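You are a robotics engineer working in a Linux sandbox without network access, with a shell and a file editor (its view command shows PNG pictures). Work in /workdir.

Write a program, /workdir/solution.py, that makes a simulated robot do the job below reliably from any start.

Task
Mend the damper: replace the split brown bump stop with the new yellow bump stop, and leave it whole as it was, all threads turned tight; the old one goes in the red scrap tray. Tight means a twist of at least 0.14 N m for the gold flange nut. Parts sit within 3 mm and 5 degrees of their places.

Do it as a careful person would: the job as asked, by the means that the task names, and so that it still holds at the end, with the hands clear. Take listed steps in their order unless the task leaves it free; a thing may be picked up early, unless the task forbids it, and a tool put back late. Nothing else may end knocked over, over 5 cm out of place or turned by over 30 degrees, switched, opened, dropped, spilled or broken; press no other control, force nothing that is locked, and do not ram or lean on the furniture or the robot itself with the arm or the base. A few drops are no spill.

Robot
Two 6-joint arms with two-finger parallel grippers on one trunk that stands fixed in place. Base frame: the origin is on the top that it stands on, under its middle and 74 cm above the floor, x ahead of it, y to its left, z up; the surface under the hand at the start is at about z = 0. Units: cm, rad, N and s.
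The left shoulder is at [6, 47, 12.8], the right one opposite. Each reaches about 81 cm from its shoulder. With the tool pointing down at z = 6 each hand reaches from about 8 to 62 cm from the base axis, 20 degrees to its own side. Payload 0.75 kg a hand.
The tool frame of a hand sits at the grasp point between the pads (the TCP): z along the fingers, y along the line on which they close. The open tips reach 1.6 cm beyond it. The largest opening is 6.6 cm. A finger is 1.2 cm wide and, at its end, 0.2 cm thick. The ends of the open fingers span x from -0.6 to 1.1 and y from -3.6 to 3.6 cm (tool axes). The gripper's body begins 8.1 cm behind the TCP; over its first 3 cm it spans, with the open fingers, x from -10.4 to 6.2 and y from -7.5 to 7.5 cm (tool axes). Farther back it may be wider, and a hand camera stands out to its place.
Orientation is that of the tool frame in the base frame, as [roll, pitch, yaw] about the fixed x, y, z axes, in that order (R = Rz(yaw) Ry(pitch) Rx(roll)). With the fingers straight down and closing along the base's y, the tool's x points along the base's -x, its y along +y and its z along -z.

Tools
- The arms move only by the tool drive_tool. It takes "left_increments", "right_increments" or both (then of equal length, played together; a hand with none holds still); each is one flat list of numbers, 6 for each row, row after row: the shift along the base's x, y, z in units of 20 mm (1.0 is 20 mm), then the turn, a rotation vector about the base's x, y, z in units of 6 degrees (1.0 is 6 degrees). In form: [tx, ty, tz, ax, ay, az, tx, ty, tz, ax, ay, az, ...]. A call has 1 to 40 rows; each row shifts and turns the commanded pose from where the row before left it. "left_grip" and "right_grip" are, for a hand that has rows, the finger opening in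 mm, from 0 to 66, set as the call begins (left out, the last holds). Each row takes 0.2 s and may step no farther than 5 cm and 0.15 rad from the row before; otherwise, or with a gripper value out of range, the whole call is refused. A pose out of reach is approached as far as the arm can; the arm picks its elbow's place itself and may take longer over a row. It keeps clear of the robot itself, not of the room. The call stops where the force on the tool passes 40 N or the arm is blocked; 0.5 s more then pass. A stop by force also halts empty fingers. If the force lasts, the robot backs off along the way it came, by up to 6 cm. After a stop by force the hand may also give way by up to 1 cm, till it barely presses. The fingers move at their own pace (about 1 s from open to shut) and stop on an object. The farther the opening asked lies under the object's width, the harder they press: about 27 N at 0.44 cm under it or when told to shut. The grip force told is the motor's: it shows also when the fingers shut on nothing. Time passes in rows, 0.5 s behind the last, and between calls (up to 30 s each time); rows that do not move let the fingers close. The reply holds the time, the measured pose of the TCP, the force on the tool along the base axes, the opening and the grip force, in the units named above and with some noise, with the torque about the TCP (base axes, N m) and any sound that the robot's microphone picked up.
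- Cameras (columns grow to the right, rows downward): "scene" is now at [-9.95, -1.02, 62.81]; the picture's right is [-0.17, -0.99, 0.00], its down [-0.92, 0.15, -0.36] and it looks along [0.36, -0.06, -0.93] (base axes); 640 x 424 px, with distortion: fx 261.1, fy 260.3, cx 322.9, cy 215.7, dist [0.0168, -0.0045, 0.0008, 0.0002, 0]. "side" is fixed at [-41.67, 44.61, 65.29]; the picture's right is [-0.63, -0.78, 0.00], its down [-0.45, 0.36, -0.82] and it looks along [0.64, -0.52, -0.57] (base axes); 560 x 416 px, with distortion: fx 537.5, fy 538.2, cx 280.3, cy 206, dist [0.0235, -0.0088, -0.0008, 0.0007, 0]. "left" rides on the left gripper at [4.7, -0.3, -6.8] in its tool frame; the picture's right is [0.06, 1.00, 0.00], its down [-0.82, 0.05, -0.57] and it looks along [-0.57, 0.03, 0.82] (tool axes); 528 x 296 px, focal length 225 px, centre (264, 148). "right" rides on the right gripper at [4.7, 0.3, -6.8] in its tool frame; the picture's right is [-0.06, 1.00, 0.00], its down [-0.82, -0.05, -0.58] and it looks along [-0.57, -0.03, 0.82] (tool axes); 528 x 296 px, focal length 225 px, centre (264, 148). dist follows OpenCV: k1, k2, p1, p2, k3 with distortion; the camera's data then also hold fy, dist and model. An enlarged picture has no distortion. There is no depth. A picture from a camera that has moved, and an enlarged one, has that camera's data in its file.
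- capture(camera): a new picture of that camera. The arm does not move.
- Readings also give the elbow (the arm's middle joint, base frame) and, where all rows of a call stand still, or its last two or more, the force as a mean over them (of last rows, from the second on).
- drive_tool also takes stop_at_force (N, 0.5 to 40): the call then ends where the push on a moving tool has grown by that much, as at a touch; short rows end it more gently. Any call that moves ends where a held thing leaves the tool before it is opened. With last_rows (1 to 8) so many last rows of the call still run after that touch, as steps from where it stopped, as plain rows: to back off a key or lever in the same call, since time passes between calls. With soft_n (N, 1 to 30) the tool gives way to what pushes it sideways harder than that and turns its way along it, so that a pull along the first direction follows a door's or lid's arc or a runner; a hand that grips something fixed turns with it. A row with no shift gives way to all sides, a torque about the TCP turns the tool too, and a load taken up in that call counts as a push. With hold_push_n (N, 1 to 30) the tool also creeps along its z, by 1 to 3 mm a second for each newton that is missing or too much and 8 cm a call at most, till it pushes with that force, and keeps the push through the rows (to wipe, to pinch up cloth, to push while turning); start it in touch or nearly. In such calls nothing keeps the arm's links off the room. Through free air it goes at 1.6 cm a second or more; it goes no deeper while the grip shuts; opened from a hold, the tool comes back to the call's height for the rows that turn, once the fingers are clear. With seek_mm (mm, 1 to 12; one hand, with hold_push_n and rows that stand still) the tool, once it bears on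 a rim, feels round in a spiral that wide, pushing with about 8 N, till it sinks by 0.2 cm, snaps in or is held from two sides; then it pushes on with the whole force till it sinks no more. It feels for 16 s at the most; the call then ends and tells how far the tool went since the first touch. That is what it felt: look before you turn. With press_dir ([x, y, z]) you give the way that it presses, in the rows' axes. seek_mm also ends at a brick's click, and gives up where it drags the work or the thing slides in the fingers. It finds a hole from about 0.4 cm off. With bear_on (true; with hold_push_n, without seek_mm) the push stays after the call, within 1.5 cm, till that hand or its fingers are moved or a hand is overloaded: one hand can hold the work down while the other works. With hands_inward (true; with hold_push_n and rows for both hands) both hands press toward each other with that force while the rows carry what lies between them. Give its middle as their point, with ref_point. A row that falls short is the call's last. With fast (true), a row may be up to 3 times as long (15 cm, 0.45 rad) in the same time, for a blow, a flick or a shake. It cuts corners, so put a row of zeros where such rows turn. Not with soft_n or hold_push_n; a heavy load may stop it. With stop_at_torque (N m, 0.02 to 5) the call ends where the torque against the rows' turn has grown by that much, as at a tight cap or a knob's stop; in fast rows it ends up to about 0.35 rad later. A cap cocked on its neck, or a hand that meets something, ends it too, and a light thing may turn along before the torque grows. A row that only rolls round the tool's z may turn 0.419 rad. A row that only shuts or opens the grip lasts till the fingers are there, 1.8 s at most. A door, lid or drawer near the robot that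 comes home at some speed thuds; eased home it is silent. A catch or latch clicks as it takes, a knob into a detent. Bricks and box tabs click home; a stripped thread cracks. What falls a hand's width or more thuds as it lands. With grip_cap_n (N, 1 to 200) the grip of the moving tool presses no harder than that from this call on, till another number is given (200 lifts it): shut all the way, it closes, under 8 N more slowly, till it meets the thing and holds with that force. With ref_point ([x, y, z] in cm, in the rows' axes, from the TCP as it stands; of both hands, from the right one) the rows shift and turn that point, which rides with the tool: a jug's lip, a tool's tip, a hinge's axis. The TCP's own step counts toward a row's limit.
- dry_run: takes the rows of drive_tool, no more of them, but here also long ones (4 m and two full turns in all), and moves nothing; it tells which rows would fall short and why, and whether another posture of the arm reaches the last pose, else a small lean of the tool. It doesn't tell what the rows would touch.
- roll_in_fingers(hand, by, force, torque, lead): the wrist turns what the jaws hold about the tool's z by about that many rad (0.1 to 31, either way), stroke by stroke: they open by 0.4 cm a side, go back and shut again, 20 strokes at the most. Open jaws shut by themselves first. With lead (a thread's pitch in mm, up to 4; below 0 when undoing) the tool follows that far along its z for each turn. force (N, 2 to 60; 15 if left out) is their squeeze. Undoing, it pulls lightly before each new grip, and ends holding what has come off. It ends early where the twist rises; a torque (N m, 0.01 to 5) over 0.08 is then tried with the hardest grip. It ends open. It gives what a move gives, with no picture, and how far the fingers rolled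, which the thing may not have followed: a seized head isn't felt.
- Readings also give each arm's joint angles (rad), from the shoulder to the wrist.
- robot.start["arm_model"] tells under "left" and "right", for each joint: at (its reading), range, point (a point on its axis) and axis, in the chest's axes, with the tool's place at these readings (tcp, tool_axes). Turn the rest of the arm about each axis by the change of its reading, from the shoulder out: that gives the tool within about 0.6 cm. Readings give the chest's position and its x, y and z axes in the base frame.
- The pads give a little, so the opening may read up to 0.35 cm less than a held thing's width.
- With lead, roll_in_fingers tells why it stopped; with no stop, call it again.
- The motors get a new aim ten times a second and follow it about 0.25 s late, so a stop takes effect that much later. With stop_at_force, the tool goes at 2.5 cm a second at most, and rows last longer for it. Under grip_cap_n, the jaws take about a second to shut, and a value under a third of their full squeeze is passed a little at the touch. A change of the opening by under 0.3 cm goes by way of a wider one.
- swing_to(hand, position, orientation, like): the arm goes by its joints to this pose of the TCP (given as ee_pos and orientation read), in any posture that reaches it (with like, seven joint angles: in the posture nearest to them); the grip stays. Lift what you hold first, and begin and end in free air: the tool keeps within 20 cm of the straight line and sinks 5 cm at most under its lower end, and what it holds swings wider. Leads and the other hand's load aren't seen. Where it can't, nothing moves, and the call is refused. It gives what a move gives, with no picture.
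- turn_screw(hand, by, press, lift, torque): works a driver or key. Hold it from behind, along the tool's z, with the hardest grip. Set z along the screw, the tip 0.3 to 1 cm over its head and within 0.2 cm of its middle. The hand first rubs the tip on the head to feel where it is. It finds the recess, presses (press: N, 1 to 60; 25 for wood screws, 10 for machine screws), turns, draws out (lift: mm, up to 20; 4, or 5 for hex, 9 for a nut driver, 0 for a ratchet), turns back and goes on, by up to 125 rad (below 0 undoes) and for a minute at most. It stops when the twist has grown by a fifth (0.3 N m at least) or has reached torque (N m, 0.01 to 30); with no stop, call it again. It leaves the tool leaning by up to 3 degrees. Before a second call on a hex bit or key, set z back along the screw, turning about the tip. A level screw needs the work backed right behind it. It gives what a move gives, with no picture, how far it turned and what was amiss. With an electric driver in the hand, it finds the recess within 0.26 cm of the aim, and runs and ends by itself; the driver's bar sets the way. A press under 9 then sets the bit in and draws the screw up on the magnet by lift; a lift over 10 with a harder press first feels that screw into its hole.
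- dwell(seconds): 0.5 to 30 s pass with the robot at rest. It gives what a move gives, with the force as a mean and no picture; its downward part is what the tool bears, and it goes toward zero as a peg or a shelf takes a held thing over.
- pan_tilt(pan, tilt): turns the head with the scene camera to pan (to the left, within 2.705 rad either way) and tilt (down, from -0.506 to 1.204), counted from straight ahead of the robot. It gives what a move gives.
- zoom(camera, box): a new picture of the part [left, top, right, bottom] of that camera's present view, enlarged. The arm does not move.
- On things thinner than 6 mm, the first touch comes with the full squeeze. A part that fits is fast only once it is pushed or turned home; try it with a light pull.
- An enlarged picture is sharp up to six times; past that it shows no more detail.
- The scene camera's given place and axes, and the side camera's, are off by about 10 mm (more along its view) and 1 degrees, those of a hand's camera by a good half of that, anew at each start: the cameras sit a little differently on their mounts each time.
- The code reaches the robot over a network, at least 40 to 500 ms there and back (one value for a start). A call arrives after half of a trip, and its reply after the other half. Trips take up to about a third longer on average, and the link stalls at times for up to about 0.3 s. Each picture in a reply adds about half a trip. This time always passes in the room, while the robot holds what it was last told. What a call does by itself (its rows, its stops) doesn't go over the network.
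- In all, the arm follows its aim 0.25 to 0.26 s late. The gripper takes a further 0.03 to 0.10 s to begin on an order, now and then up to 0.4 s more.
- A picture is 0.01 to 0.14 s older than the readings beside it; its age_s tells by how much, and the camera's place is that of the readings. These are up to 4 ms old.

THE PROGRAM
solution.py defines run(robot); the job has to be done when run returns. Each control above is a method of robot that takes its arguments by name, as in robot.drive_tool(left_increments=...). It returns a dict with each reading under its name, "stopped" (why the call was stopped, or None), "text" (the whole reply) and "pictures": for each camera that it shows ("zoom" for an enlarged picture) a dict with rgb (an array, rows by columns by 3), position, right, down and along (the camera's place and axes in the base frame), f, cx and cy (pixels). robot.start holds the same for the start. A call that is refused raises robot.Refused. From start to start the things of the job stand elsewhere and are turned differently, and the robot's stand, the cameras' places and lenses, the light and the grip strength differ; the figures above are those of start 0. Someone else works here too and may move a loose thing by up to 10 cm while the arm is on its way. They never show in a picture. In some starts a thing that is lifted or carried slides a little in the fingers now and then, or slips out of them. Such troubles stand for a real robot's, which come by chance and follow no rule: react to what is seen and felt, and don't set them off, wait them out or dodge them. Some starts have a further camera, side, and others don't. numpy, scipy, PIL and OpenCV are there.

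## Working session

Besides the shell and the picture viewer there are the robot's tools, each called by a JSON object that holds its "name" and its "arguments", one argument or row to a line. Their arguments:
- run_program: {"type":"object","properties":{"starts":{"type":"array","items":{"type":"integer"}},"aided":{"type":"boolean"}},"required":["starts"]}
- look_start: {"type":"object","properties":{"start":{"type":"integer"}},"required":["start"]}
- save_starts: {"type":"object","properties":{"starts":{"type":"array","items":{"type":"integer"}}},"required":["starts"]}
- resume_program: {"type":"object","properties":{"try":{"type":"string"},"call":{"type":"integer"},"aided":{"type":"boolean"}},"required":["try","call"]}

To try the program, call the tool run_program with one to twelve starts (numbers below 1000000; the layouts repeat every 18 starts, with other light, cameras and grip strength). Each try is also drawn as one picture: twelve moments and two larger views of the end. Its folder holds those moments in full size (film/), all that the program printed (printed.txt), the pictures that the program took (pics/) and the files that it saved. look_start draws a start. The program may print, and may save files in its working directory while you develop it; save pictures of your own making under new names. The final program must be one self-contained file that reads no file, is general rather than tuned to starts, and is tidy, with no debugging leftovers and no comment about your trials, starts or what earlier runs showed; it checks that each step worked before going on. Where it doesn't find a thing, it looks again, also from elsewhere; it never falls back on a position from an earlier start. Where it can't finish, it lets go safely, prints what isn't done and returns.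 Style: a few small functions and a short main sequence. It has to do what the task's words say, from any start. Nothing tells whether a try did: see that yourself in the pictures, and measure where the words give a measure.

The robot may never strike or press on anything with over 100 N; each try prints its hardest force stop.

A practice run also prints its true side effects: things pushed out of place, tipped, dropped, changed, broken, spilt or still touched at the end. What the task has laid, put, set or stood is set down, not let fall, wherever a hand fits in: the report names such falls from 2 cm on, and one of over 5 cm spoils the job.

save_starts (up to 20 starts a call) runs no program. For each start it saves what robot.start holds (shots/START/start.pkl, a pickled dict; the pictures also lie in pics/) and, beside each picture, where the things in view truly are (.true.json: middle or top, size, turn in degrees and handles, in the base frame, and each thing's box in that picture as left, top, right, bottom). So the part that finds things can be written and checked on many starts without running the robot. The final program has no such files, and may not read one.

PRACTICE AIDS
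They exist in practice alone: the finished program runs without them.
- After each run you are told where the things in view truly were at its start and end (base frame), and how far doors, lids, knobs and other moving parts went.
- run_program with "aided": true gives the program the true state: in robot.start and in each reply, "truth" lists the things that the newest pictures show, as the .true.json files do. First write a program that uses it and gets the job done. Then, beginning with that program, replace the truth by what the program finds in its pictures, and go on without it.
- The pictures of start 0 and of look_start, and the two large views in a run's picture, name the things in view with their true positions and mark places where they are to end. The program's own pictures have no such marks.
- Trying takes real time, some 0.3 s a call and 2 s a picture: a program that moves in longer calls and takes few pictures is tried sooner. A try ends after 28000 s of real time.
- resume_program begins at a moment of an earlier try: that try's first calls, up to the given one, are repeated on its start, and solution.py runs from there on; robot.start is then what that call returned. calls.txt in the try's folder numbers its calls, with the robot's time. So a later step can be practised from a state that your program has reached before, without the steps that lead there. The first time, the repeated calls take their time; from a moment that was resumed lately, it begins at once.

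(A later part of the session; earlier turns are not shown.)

View /workdir/pics/sheet0.png

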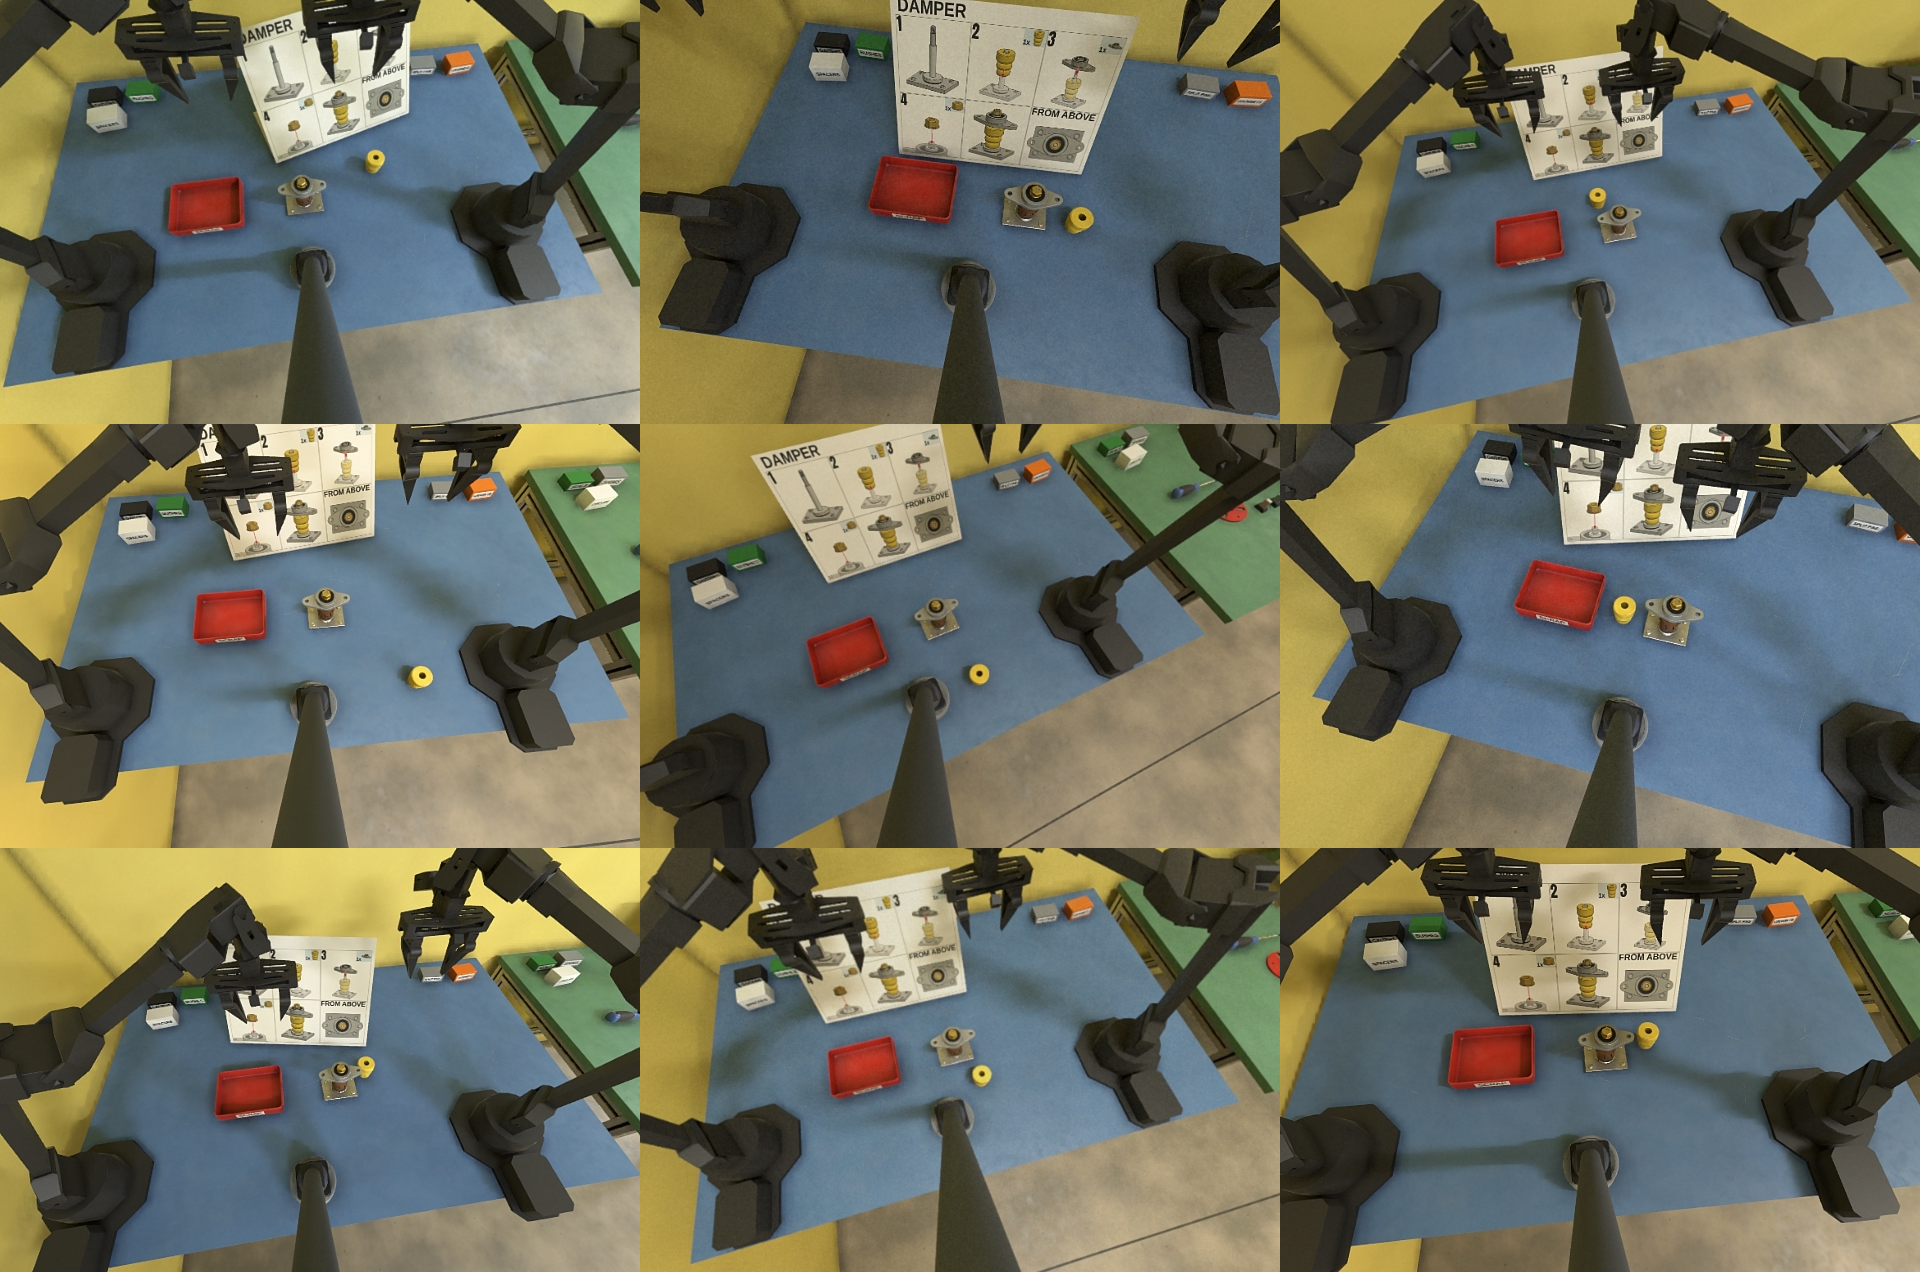

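View /workdir/pics/sheet1.png

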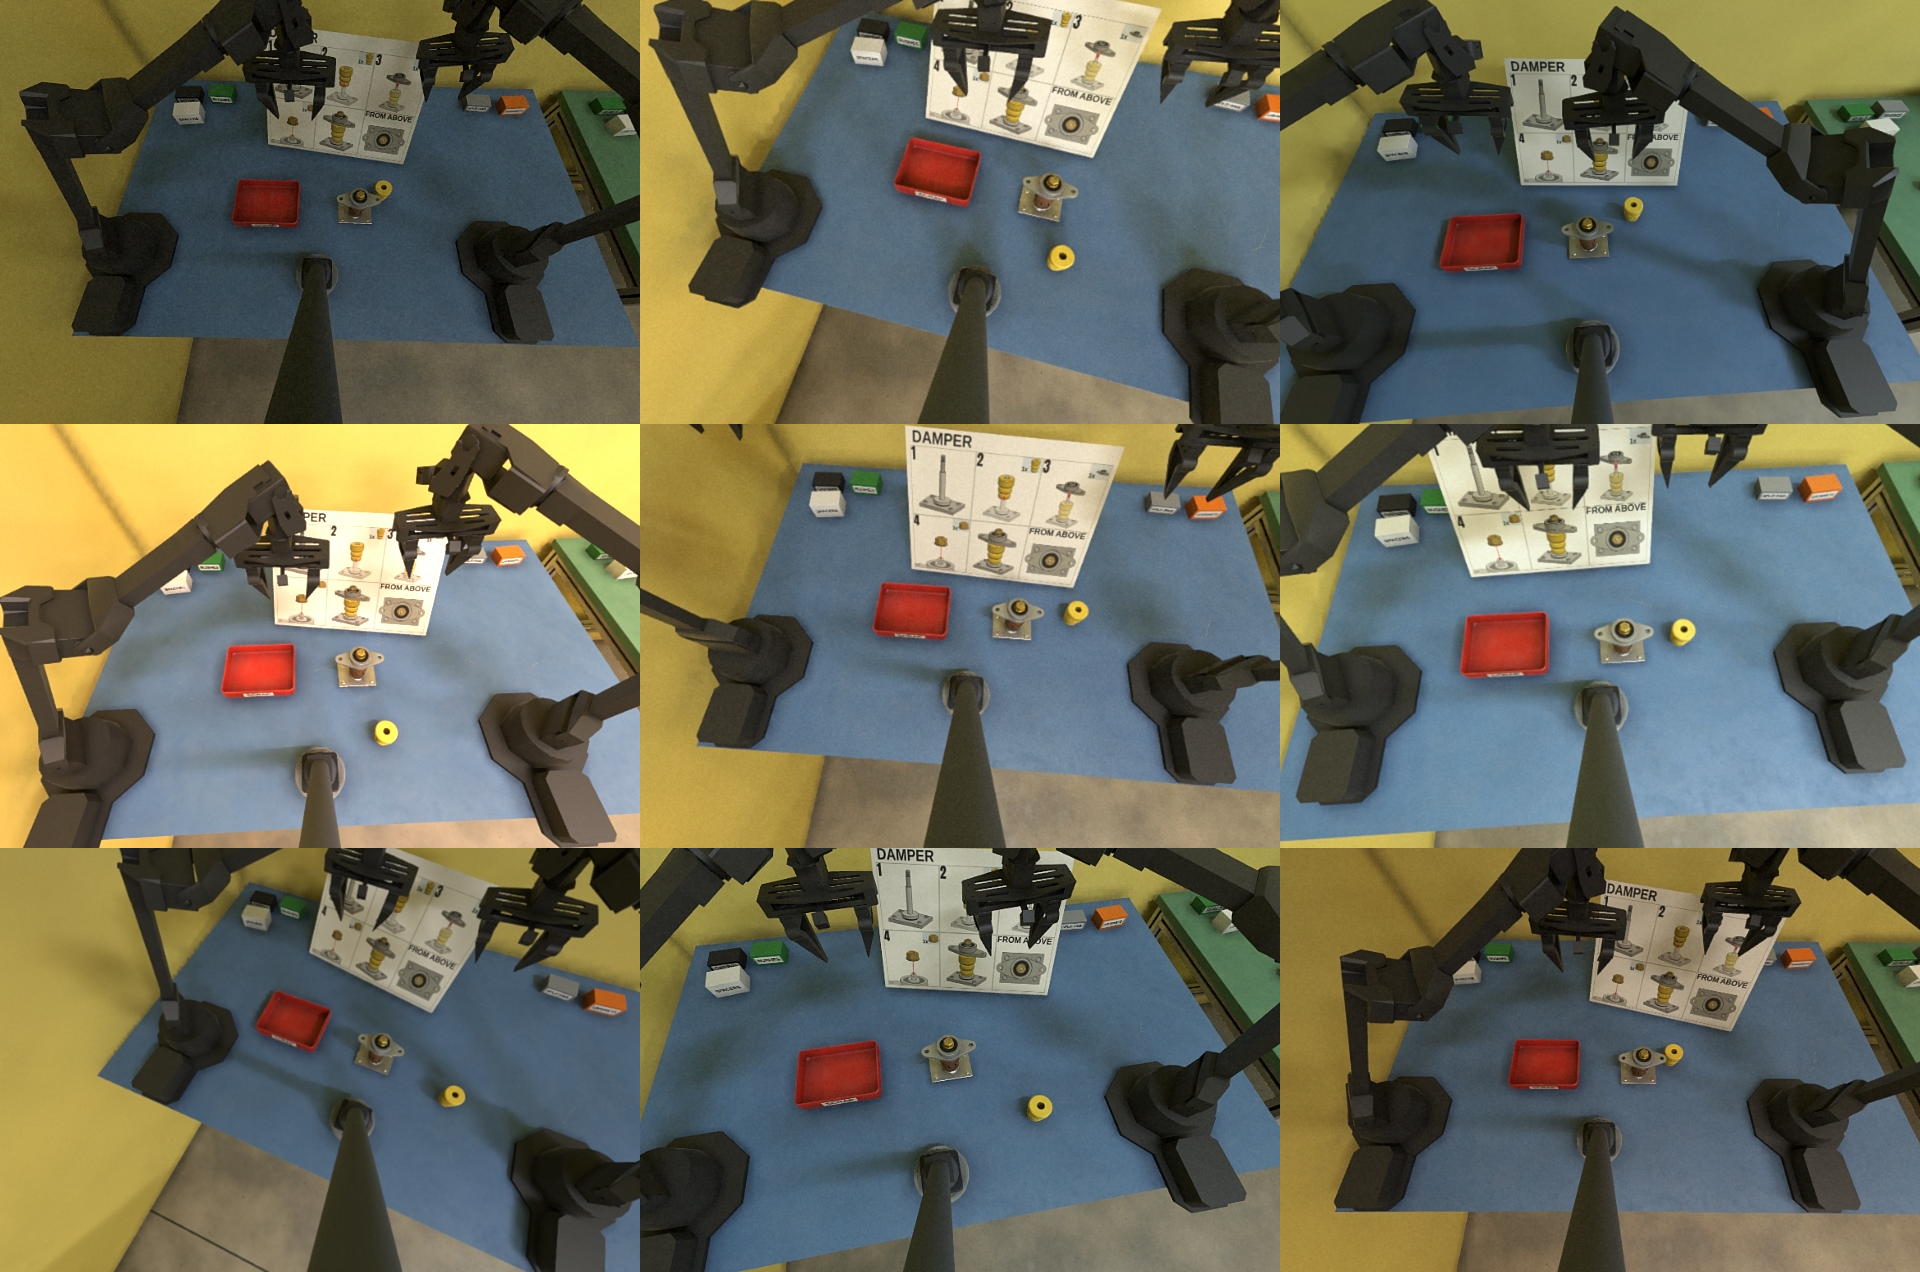

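```bash
cd /workdir; cat > solution.py <<'E'
import numpy as np, inspect
def run(robot):
    print([a for a in dir(robot) if not a.startswith('_')])
    print(robot.start.get('truth'))
    for cam, box in [('scene',[245,0,505,180]),('scene',[250,10,340,95]),('scene',[330,15,420,100]),('scene',[405,20,495,105]),('scene',[250,85,335,165]),('scene',[320,90,400,170]),('scene',[380,95,465,175]),('scene',[350,170,460,245])]:
        r=robot.zoom(camera=cam,box=box)
        print({k:(v if k!='rgb' else v.shape) for k,v in r['pictures']['zoom'].items()})
    print(r['text'])
    print(r.keys())
    r=robot.capture(camera='side')
    print(r['text'])
E
```

```text
(no output)
```

{"name": "run_program", "arguments": {
  "starts": [1],
  "aided": true
}}

```text
start 1: the program ran to its end; ended at 2 s after 9 calls; force stops 0; side effects: none; picture: runs/002_start1/film.png
truly, at the start (base frame, cm): yellow bump stop middle [16.5, -20.5, 2.8], turned -179.0 degrees; top mount middle [18.0, -10.0, 9.2], turned -90.0 degrees; gold flange nut middle [18.0, -10.0, 10.9], turned -90.0 degrees; split brown bump stop middle [18.0, -10.0, 4.6], turned -90.0 degrees; scrap top [19.5, 14.0, 0.4], turned -90.0 degrees; carton of spacers middle [50.5, 42.0, 2.1], turned -83.0 degrees; leaflet middle [38.6, -1.2, 13.3], turned -89.0 degrees; carton of gaiters middle [59.0, 44.0, 1.5], turned -87.0 degrees; carton of bushes middle [59.5, 33.0, 1.8], turned -92.0 degrees
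truly, at the end (base frame, cm): yellow bump stop middle [16.5, -20.5, 2.8], turned -179.0 degrees; top mount middle [18.0, -10.0, 9.2], turned -90.0 degrees; gold flange nut middle [18.0, -10.0, 10.9], turned -90.0 degrees; split brown bump stop middle [18.0, -10.0, 4.6], turned -90.0 degrees; scrap top [19.5, 14.0, 0.4], turned -90.0 degrees; carton of spacers middle [50.5, 42.0, 2.1], turned -83.0 degrees; leaflet middle [38.6, -1.2, 13.3], turned -89.0 degrees; carton of gaiters middle [59.0, 44.0, 1.5], turned -87.0 degrees; carton of bushes middle [59.5, 33.0, 1.8], turned -92.0 degrees
, 'tilt': 0, 'foot_top_z': [0.0, 26.5]}, {'name': 'carton of gaiters', 'centre': [59.0, 44.0, 1.5], 'size': [7.8, 5.0, 3.0], 'yaw': -87.0, 'tilt': 0, 'foot_top_z': [0.0, 3.0]}, {'name': 'carton of bushes', 'centre': [59.5, 33.0, 1.8], 'size': [7.8, 5.0, 3.6], 'yaw': -92.0, 'tilt': 0, 'foot_top_z': [0.0, 3.6]}]
{'position': array([-9.89,  0.97, 62.84]), 'right': array([ 0.1569, -0.9876,  0.    ]), 'down': array([-0.9187, -0.1459, -0.367 ]), 'along': array([ 0.3625,  0.0576, -0.9302]), 'f': 707.2, 'cx': 198.3, 'cy': 506.5, 'age_s': 0.021, 'rgb': (422, 640, 3)}
{'position': array([-9.89,  0.97, 62.84]), 'right': array([ 0.1569, -0.9876,  0.    ]), 'down': array([-0.9187, -0.146 , -0.367 ]), 'along': array([ 0.3625,  0.0576, -0.9302]), 'f': 1502.0, 'cx': 459.1, 'cy': 1026.7, 'age_s': 0.018, 'rgb': (422, 640, 3)}
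{'position': array([-9.89,  0.97, 62.84]), 'right': array([ 0.1569, -0.9876,  0.    ]), 'down': array([-0.9187, -0.1459, -0.367 ]), 'along': array([ 0.3625,  0.0576, -0.9302]), 'f': 1499.0, 'cx': 60.8, 'cy': 1000.2, 'age_s': 0.018, 'rgb': (422, 640, 3)}
{'position': array([-9.89,  0.97, 62.84]), 'right': array([ 0.1569, -0.9876,  0.    ]), 'down': array([-0.9187, -0.1459, -0.367 ]), 'along': array([ 0.3625,  0.0576, -0.9302]), 'f': 1496.2, 'cx': -309.5, 'cy': 972.6, 'age_s': 0.025, 'rgb': (422, 640, 3)}
{'position': array([-9.89,  0.97, 62.84]), 'right': array([ 0.1569, -0.9876,  0.    ]), 'down': array([-0.9187, -0.1459, -0.367 ]), 'along': array([ 0.3625,  0.0576, -0.9302]), 'f': 1584.8, 'cx': 480.2, 'cy': 690.7, 'age_s': 0.029, 'rgb': (422, 640, 3)}
{'position': array([-9.89,  0.97, 62.84]), 'right': array([ 0.1569, -0.9876,  0.    ]), 'down': array([-0.9187, -0.1459, -0.367 ]), 'along': array([ 0.3625,  0.0576, -0.9302]), 'f': 1583.2, 'cx': 124.6, 'cy': 663.7, 'age_s': 0.035, 'rgb': (422, 640, 3)}
{'position': array([-9.89,  0.97, 62.84]), 'right': array([ 0.1569, -0.9876,  0.    ]), 'down': array([-0.9187, -0.1459, -0.367 ]), 'along': array([ 0.3625,  0.0576, -0.9302]), 'f': 1583.2, 'cx': -203.5, 'cy': 636.9, 'age_s': 0.016, 'rgb': (422, 640, 3)}
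{'position': array([-9.89,  0.97, 62.84]), 'right': array([ 0.1569, -0.9876,  0.    ]), 'down': array([-0.9187, -0.1459, -0.367 ]), 'along': array([ 0.3625,  0.0576, -0.9302]), 'f': 1686.5, 'cx': -139.9, 'cy': 257.5, 'age_s': 0.016, 'rgb': (422, 640, 3)}
5.62 times; it has an f, cx and cy of its own
dict_keys(['stopped', 'text', '5.62 times; it has an f, cx and cy of its own', 'truth', 'pictures'])
taken
```

```bash
cd /workdir; ls -R runs/002_start1; cat runs/002_start1/calls.txt; head -c 1500 runs/002_start1/printed.txt; python3 - <<'E'
import cv2,glob,numpy as np
f=sorted(glob.glob('/workdir/runs/002_start1/pics/*zoom*.png'))
ims=[cv2.imread(x) for x in f]
cv2.imwrite('/workdir/pics/a.png',np.vstack([np.hstack(ims[1:4]),np.hstack(ims[4:7])]))
cv2.imwrite('/workdir/pics/b.png',np.hstack([ims[0],ims[7]]))
E
```

```text
runs/002_start1:
calls.txt
film
film.png
pics
printed.txt
solution.py

runs/002_start1/film:
00_0s.png
01_0s.png
02_0s.png
03_0s.png
04_0s.png
05_0s.png
06_2s.png
07_2s.png
08_2s.png
09_2s.png
10_2s.png
11_2s.png

runs/002_start1/pics:
000_left.json
000_left.png
000_right.json
000_right.png
000_scene.json
000_scene.png
000_side.json
000_side.png
001_zoom.json
001_zoom.png
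002_zoom.json
002_zoom.png
003_zoom.json
003_zoom.png
004_zoom.json
004_zoom.png
005_zoom.json
005_zoom.png
006_zoom.json
006_zoom.png
007_zoom.json
007_zoom.png
008_zoom.json
008_zoom.png
009_side.json
009_side.png
1 0.1 s zoom
2 0.3 s zoom
3 0.6 s zoom
4 0.9 s zoom
5 1.1 s zoom
6 1.4 s zoom
7 1.7 s zoom
8 2.0 s zoom
9 2.2 s capture
['Refused', 'start']
[{'name': 'yellow bump stop', 'centre': [16.5, -20.5, 2.8], 'size': [4.6, 4.6, 5.5], 'yaw': -179.0, 'tilt': 0, 'foot_top_z': [0.0, 5.5]}, {'name': 'top mount', 'centre': [18.0, -10.0, 9.2], 'size': [11.2, 5.2, 2.4], 'yaw': -90.0, 'tilt': 0, 'foot_top_z': [8.0, 10.4]}, {'name': 'gold flange nut', 'centre': [18.0, -10.0, 10.9], 'size': [2.2, 2.1, 1.1], 'yaw': -90.0, 'tilt': 0, 'foot_top_z': [10.4, 11.5]}, {'name': 'split brown bump stop', 'centre': [18.0, -10.0, 4.6], 'size': [4.6, 4.6, 5.5], 'yaw': -90.0, 'tilt': 0, 'foot_top_z': [1.8, 7.3]}, {'name': 'scrap', 'top': [19.5, 14.0, 0.4], 'size': [16.4, 12.4], 'yaw': -90.0}, {'name': 'carton of spacers', 'centre': [50.5, 42.0, 2.1], 'size': [7.8, 5.0, 4.2], 'yaw': -83.0, 'tilt': 0, 'foot_top_z': [0.0, 4.2]}, {'name': 'leaflet', 'centre': [38.6, -1.2, 13.3], 'size': [42.0, 19.3, 26.5], 'yaw': -89.0, 'tilt': 0, 'foot_top_z': [0.0, 26.5]}, {'name': 'carton of gaiters', 'centre': [59.0, 44.0, 1.5], 'size': [7.8, 5.0, 3.0], 'yaw': -87.0, 'tilt': 0, 'foot_top_z': [0.0, 3.0]}, {'name': 'carton of bushes', 'centre': [59.5, 33.0, 1.8], 'size': [7.8, 5.0, 3.6], 'yaw': -92.0, 'tilt': 0, 'foot_top_z': [0.0, 3.6]}]
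{'position': array([-9.89,  0.97, 62.84]), 'right': array([ 0.1569, -0.9876,  0.    ]), 'down': array([-0.9187, -0.1459, -0.367 ]), 'along': array([ 0.3625,  0.0576, -0.9302]), 'f': 707.2, 'cx': 198.3, 'cy': 506.5, 'age_s': 0.021, 'rgb': (422, 640, 3)}
{'position': array([-9.89,  0.97, 62.84]), 'right': array([
```

View /workdir/pics/a.png

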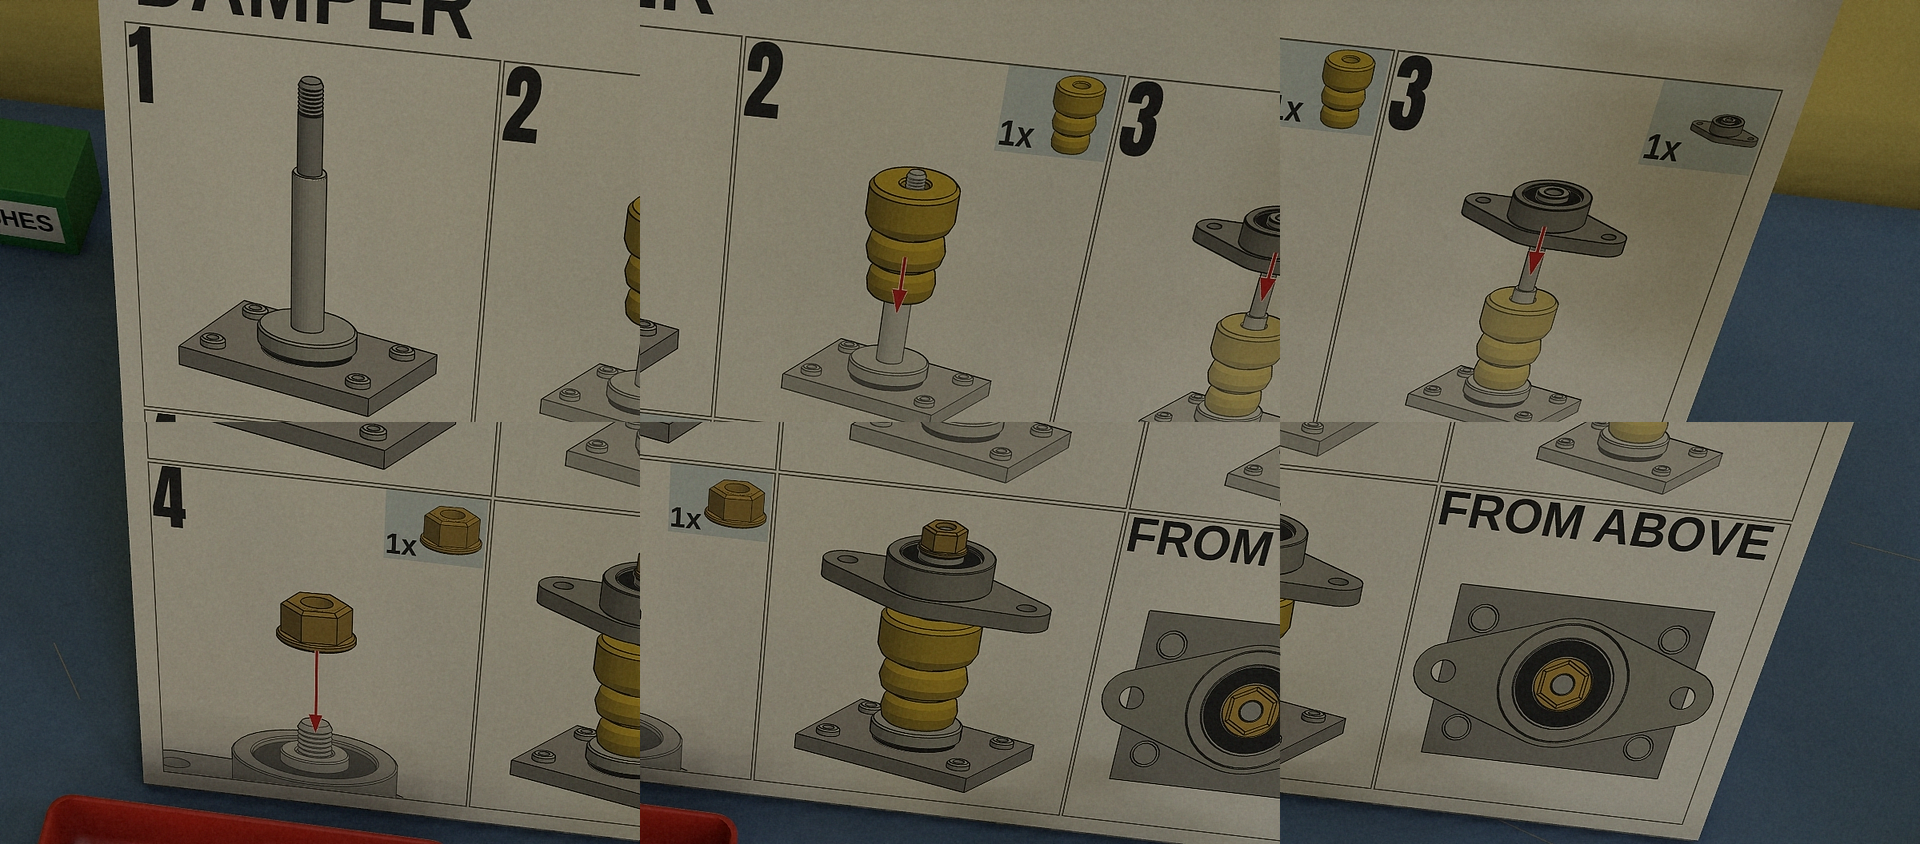

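View /workdir/pics/b.png

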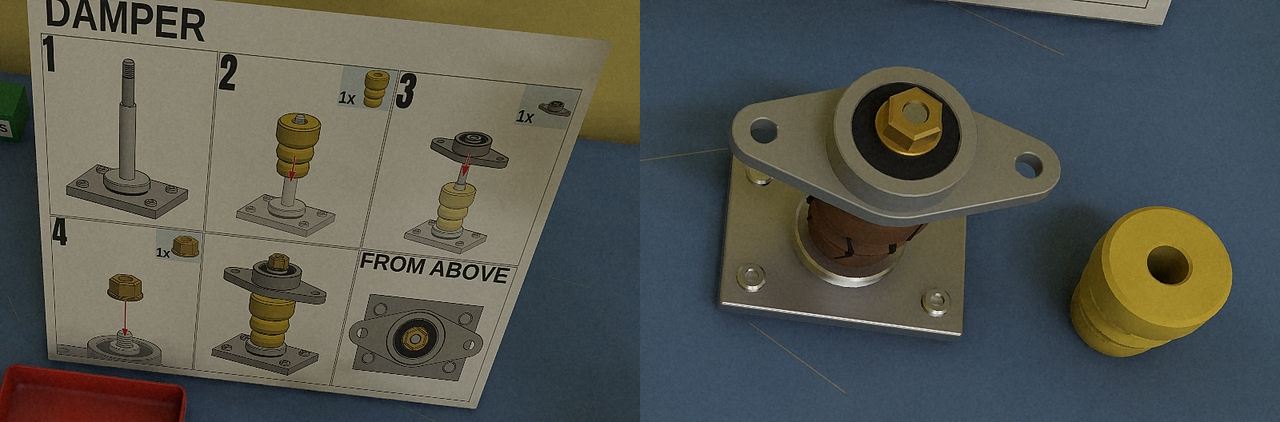

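```bash
mkdir -p /workdir/dev; cd /workdir; cat > dev/lib0.py <<'E'
import numpy as np, pickle, time
from scipy.spatial.transform import Rotation as Rot
np.set_printoptions(precision=3, suppress=True, linewidth=160)
DOWN = Rot.from_euler('xyz', [np.pi, 0, np.pi])
def down(yaw_deg=0): return Rot.from_euler('z', yaw_deg, degrees=True) * DOWN
class Arm:
    def __init__(s, robot, side):
        s.robot, s.side, s.r = robot, side, robot.start
    @property
    def pos(s): return np.array(s.r[s.side+'_ee_pos'])
    @property
    def rot(s): return Rot.from_euler('xyz', s.r[s.side+'_orientation'])
    def show(s, tag=''):
        r=s.r; k=s.side
        print(tag, 't', r['time'], 'pos', s.pos, 'tilt', np.degrees((s.rot*DOWN.inv()).as_rotvec()).round(2), 'F', r[k+'_wrist_force'], 'M', r[k+'_moment'], 'open', r[k+'_opening'], r[k+'_gripper_force'], 'stop', r['stopped'])
    def step(s, d=(0,0,0), w=(0,0,0), n=None, still=0, grip=None, speed=2.0, **kw):
        d=np.array(d,float); w=np.array(w,float)
        n=n or int(max(1,np.ceil(np.linalg.norm(d)/speed),np.ceil(np.linalg.norm(w)/0.13)))
        rows=[list(np.r_[d/n/2, np.degrees(w)/n/6])]*n+[[0.]*6]*still
        a={s.side+'_increments':[float(x) for r in rows for x in r]}
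        if grip is not None: a[s.side+'_grip']=grip
        s.r=s.robot.drive_tool(**a,**kw)
        return s.r
    def goto(s, p, R, it=3, tol=0.05, **kw):
        for i in range(it):
            d=np.array(p)-s.pos; w=(R*s.rot.inv()).as_rotvec()
            if np.linalg.norm(d)<tol and np.linalg.norm(w)<0.005: break
            s.step(d,w,**kw); s.show(f'  goto{i} err {np.array(p)-s.pos}')
def truth(r,name):
    for t in r.get('truth',[]):
        if t['name']==name: return t
E
cat > dev/e1.py <<'E'
def run(robot):
    R=Arm(robot,'right'); R.show('start')
    nut=np.array(truth(robot.start,'gold flange nut')['centre'])
    r=R.step(); R.show('zero'); print(r['text']); print(r.keys(), list(r['pictures']))
    R.step(); R.show('zero')
    R.goto(nut+[0,0,10],down(0),it=5)
    robot.capture(camera='right'); robot.capture(camera='scene')
    R.goto(nut+[0,0,5],down(0),it=5)
    robot.capture(camera='right')
    robot.zoom(camera='right',box=[176,20,352,120])
    for d in [(0.2,0,0)]*3+[(-0.2,0,0)]*3+[(0,0.2,0)]*3+[(0,-0.2,0)]*3+[(0,0,0.2)]*3+[(0,0,-0.2)]*3:
        R.step(d); R.show(str(d))
    R.step(grip=20,n=5); R.show('grip20'); robot.capture(camera='right')
    R.step(grip=0,n=5); R.show('grip0'); robot.capture(camera='right'); robot.zoom(camera='right',box=[176,70,352,170]); robot.capture(camera='scene'); robot.capture(camera='side')
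    print(robot.dry_run(right_increments=[0,15,0,0,0,0])['text'])
E
cat dev/lib0.py dev/e1.py > solution.py
```

```text
(no output)
```

{"name": "run_program", "arguments": {
  "starts": [0],
  "aided": true
}}

```text
start 0: the program ran to its end; ended at 33 s after 42 calls; force stops 0; side effects: none; picture: runs/003_start0/film.png
truly, at the start (base frame, cm): yellow bump stop middle [25.5, -19.5, 2.8], turned -28.0 degrees; top mount middle [18.0, 0.0, 9.2], turned -90.0 degrees; gold flange nut middle [18.0, 0.0, 10.9], turned -90.0 degrees; split brown bump stop middle [18.0, 0.0, 4.6], turned -90.0 degrees; scrap top [19.5, 24.0, 0.4], turned -90.0 degrees; leaflet middle [45.5, -11.2, 13.3], turned -74.0 degrees; red scrap tray middle [19.5, 24.0, 1.8], turned -90.0 degrees
truly, at the end (base frame, cm): yellow bump stop middle [25.5, -19.5, 2.8], turned -28.0 degrees; top mount middle [18.0, 0.0, 9.2], turned -90.0 degrees; gold flange nut middle [18.0, 0.0, 10.9], turned -90.0 degrees; split brown bump stop middle [18.0, 0.0, 4.6], turned -90.0 degrees; scrap top [19.5, 24.0, 0.4], turned -90.0 degrees; red scrap tray middle [19.5, 24.0, 1.8], turned -90.0 degrees; leaflet middle [45.5, -11.2, 13.3], turned -74.0 degrees
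[ 0.61 -0.12 -0.38] F [-1.7, -3.8, -2.0] M [0.14, -0.03, -0.02] open 6.61 0.0 stop None
(-0.2, 0, 0) t 15.9 pos [18.69 -0.1  16.56] tilt [ 0.61 -0.12 -0.38] F [0.2, -2.8, -1.1] M [0.07, -0.02, 0.05] open 6.61 0.0 stop None
(-0.2, 0, 0) t 16.7 pos [18.55 -0.06 16.56] tilt [ 0.61 -0.12 -0.32] F [0.4, -3.0, -1.1] M [0.08, -0.08, 0.03] open 6.61 0.1 stop None
(-0.2, 0, 0) t 17.5 pos [18.42 -0.02 16.57] tilt [ 0.61 -0.12 -0.32] F [-0.2, 0.1, -0.2] M [-0.02, -0.05, 0.03] open 6.61 0.0 stop None
(0, 0.2, 0) t 18.3 pos [18.38  0.04 16.69] tilt [ 0.78 -0.23 -0.32] F [-1.2, -4.6, -1.7] M [0.11, -0.05, 0.01] open 6.61 0.0 stop None
(0, 0.2, 0) t 19.1 pos [18.36  0.24 16.81] tilt [ 0.89 -0.23 -0.32] F [-0.4, -5.0, -1.4] M [0.15, -0.09, -0.01] open 6.61 0.1 stop None
(0, 0.2, 0) t 19.9 pos [18.36  0.41 16.83] tilt [ 0.89 -0.23 -0.32] F [-0.3, -5.5, -1.9] M [0.13, -0.06, -0.02] open 6.61 0.1 stop None
(0, -0.2, 0) t 20.7 pos [18.34  0.42 16.82] tilt [ 0.89 -0.23 -0.32] F [-0.1, 1.6, 0.9] M [-0.02, -0.03, 0.02] open 6.61 0.0 stop None
(0, -0.2, 0) t 21.6 pos [18.25  0.26 16.53] tilt [ 0.38 -0.12 -0.32] F [1.2, 3.6, 1.4] M [-0.11, 0.03, 0.01] open 6.61 0.1 stop None
(0, -0.2, 0) t 22.6 pos [18.23  0.08 16.03] tilt [-0.09  0.   -0.32] F [1.3, 5.7, 1.7] M [-0.14, 0.07, 0.0] open 6.61 0.0 stop None
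(0, 0, 0.2) t 23.4 pos [18.24  0.05 15.87] tilt [-0.21 -0.11 -0.32] F [1.2, 0.9, -1.3] M [0.08, 0.03, 0.01] open 6.61 0.1 stop None
(0, 0, 0.2) t 24.2 pos [18.23  0.   16.  ] tilt [-0.32  0.   -0.32] F [0.4, -0.4, -1.6] M [0.14, 0.01, 0.03] open 6.61 0.0 stop None
(0, 0, 0.2) t 25.0 pos [18.24  0.01 16.13] tilt [-0.32  0.   -0.32] F [0.1, 1.2, -2.0] M [0.13, 0.01, 0.01] open 6.61 0.0 stop None
(0, 0, -0.2) t 25.8 pos [18.22  0.01 16.29] tilt [-0.21 -0.11 -0.32] F [1.4, 4.4, 0.3] M [-0.08, 0.07, 0.02] open 6.61 0.1 stop None
(0, 0, -0.2) t 26.6 pos [18.23  0.08 16.23] tilt [ 0.03 -0.11 -0.26] F [2.2, 4.9, 1.0] M [-0.12, 0.05, 0.01] open 6.61 0.1 stop None
(0, 0, -0.2) t 27.5 pos [18.24  0.05 15.95] tilt [-0.09 -0.11 -0.26] F [1.8, 5.3, 1.3] M [-0.11, 0.08, 0.01] open 6.61 0.0 stop None
grip20 t 29.7 pos [18.22  0.05 15.97] tilt [ 0.03 -0.   -0.26] F [0.9, 2.8, -0.2] M [-0.04, -0.04, -0.01] open 2.07 0.1 stop None
grip0 t 31.8 pos [18.24  0.04 16.  ] tilt [ 0.03 -0.11 -0.26] F [1.1, 3.3, -0.1] M [-0.04, -0.01, 0.03] open 0.0 21.0 stop None
right hand would fall short: row 1 (row 1: the arm is stretched; short by 22.4 cm and 0.0 rad; no clear posture reaches the last pose from here)
```

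```bash
cd /workdir; cut -c1-260 runs/003_start0/printed.txt | head -42; ls runs/003_start0/pics/*.png
cat > dev/sheet.py <<'E'
import sys,cv2,numpy as np,os
def sheet(files,out,cols=3,w=640):
    ims=[]
    for f in files:
        im=cv2.imread(f) if isinstance(f,str) else f
        im=cv2.resize(im,(w,int(im.shape[0]*w/im.shape[1])),interpolation=cv2.INTER_AREA if im.shape[1]>w else cv2.INTER_CUBIC)
        if isinstance(f,str): cv2.putText(im,'/'.join(f.split('/')[-3:]).replace('/pics',''),(4,14),0,0.45,(255,255,255),1)
        ims.append(im)
    rows=[]
    for i in range(0,len(ims),cols):
        r=ims[i:i+cols]; h=max(x.shape[0] for x in r)
        r=[cv2.copyMakeBorder(x,0,h-x.shape[0],0,0,0) for x in r]+[np.zeros((h,w,3),np.uint8)]*(cols-len(r))
        rows.append(np.hstack(r))
    cv2.imwrite(out,np.vstack(rows))
if __name__=='__main__':
    sheet(sys.argv[4:],'/workdir/pics/'+sys.argv[1]+'.png',int(sys.argv[2]),int(sys.argv[3]))
E
python3 dev/sheet.py a 3 600 $(ls runs/003_start0/pics/*.png | grep -v 000_)
```

```text
start t 0.0 pos [ 26.77 -10.81  30.76] tilt [-0.72  0.4   0.32] F [0.7, 0.5, -0.6] M [-0.03, -0.01, 0.0] open 6.61 0.1 stop None
zero t 0.8 pos [ 26.77 -10.81  30.76] tilt [-0.61  0.4   0.32] F [-1.0, -1.7, -2.3] M [0.01, 0.02, 0.02] open 6.61 0.1 stop None
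time: 0.8
left_ee_pos: [25.88, 12.67, 29.89]
left_orientation: [3.131, -0.007, 3.138]
left_wrist_force: [-0.4, -0.7, 0.1]
left_mean force: [0.24, -0.47, 0.13]
left_moment: [0.0, -0.01, -0.01]
left_opening: 6.61
left_gripper_force: 0.1
left_joint angles: [1.045, 0.178, 0.0, 1.101, 0.002, 1.874, 1.04]
left_elbow: [11.6, 37.31, 41.29]
right_ee_pos: [26.77, -10.81, 30.76]
right_orientation: [-3.131, -0.007, -3.136]
right_wrist_force: [-1.0, -1.7, -2.3]
right_mean force: [-0.39, -1.17, -0.55]
right_moment: [0.01, 0.02, 0.02]
right_opening: 6.61
right_gripper_force: 0.1
right_joint angles: [1.049, 0.278, 0.0, 0.927, 0.002, 1.95, 1.044]
right_elbow: [13.0, -34.9, 40.01]
right joints allow a turn about the tool's z of: [1.92, -4.014]
chest position: [-0.01, -0.0, 12.8]
chest axes: [[1.0, 0.0, 0.0], [0.0, 1.0, 0.0], [0.0, 0.0, 1.0]]
head pan, tilt: [-0.168, 1.201]
dict_keys(['stopped', 'text', 'time', 'left_ee_pos', 'left_orientation', 'left_wrist_force', 'left_mean force', 'left_moment', 'left_opening', 'left_gripper_force', 'left_joint angles', 'left_elbow', 'right_ee_pos', 'right_orientation', 'right_wrist_force', 'r
zero t 1.6 pos [ 26.77 -10.81  30.76] tilt [-0.61  0.4   0.32] F [-0.6, -0.9, -1.1] M [0.02, 0.02, 0.0] open 6.61 0.1 stop None
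  goto0 err [ 0.22  0.55 -0.03] t 4.0 pos [17.78 -0.55 20.93] tilt [-0.61 -0.    0.38] F [-1.2, -5.3, -0.9] M [-0.11, 0.09, 0.01] open 6.61 0.1 stop None
  goto1 err [ 0.04 -0.14  0.06] t 4.8 pos [17.96  0.14 20.84] tilt [ 0.21 -0.23  0.21] F [-1.6, -5.9, -2.2] M [-0.07, -0.03, -0.02] open 6.61 0.0 stop None
  goto2 err [-0.08 -0.17  0.03] t 5.7 pos [18.08  0.17 20.87] tilt [ 0.32 -0.23  0.02] F [-1.9, -5.4, -2.4] M [0.13, -0.06, 0.0] open 6.61 0.0 stop None
  goto3 err [-0.07  0.02  0.  ] t 6.7 pos [18.07 -0.02 20.9 ] tilt [-0.09  0.29 -0.32] F [-0.7, -2.2, 0.2] M [0.02, -0.02, -0.04] open 6.61 0.0 stop None
  goto4 err [-0.15 -0.08  0.09] t 7.5 pos [18.15  0.08 20.81] tilt [ 0.09 -0.   -0.38] F [0.4, 3.1, 2.8] M [-0.12, 0.1, 0.01] open 6.61 0.1 stop None
  goto0 err [0.04 0.05 0.59] t 9.0 pos [17.96 -0.05 15.31] tilt [-1.01  0.12 -0.09] F [1.2, 5.2, 0.8] M [-0.09, 0.09, 0.0] open 6.61 0.1 stop None
  goto1 err [ 0.08 -0.05  0.41] t 9.8 pos [17.92  0.05 15.49] tilt [-0.43  0.11 -0.09] F [0.2, 6.2, 0.8] M [-0.11, 0.02, -0.01] open 6.61 0.0 stop None
  goto2 err [ 0.11  0.01 -0.13] t 10.7 pos [17.89 -0.01 16.03] tilt [0.32 0.12 0.38] F [1.4, 6.0, 0.5] M [-0.11, -0.02, -0.02] open 6.61 0.0 stop None
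  goto3 err [ 0.05  0.04 -0.12] t 11.5 pos [17.95 -0.04 16.02] tilt [ 0.26 -0.11  0.21] F [0.7, 1.6, 0.4] M [0.03, 0.04, 0.0] open 6.61 0.1 stop None
  goto4 err [ 0.01  0.14 -0.15] t 12.3 pos [17.99 -0.14 16.05] tilt [0.09 0.   0.09] F [-0.4, -2.7, -0.7] M [0.13, -0.06, 0.03] open 6.61 0.0 stop None
(0.2, 0, 0) t 13.4 pos [18.25 -0.14 16.25] tilt [ 0.21 -0.11 -0.21] F [-1.0, -2.1, -1.3] M [0.13, -0.06, 0.02] open 6.61 0.0 stop None
(0.2, 0, 0) t 14.2 pos [18.44 -0.17 16.27] tilt [ 0.32 -0.12 -0.38] F [-0.7, -2.7, -1.3] M [0.1, -0.07, 0.02] open 6.61 0.1 stop None
(0.2, 0, 0) t 15.1 pos [18.68 -0.11 16.55] tilt [ 0.61 -0.12 -0.38] F [-1.7, -3.8, -2.0] M [0.14, -0.03, -0.02] open 6.61 0.0 stop None
(-0.2, 0, 0) t 15.9 pos [18.69 -0.1  16.56] tilt [ 0.61 -0.12 -0.38] F [0.2, -2.8, -1.1] M [0.07, -0.02, 0.05] open 6.61 0.0 stop None
(-0.2, 0, 0) t 16.7 pos [18.55 -0.06 16.56] tilt [ 0.61 -0.12 -0.32] F [0.4, -3.0, -1.1] M [0.08, -0.08, 0.03] open 6.61 0.1 stop None
runs/003_start0/pics/000_left.png
runs/003_start0/pics/000_right.png
runs/003_start0/pics/000_scene.png
runs/003_start0/pics/000_side.png
runs/003_start0/pics/009_right.png
runs/003_start0/pics/010_scene.png
runs/003_start0/pics/016_right.png
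runs/003_start0/pics/017_zoom.png
runs/003_start0/pics/041_right.png
runs/003_start0/pics/043_right.png
runs/003_start0/pics/044_zoom.png
runs/003_start0/pics/045_scene.png
runs/003_start0/pics/046_side.png
```

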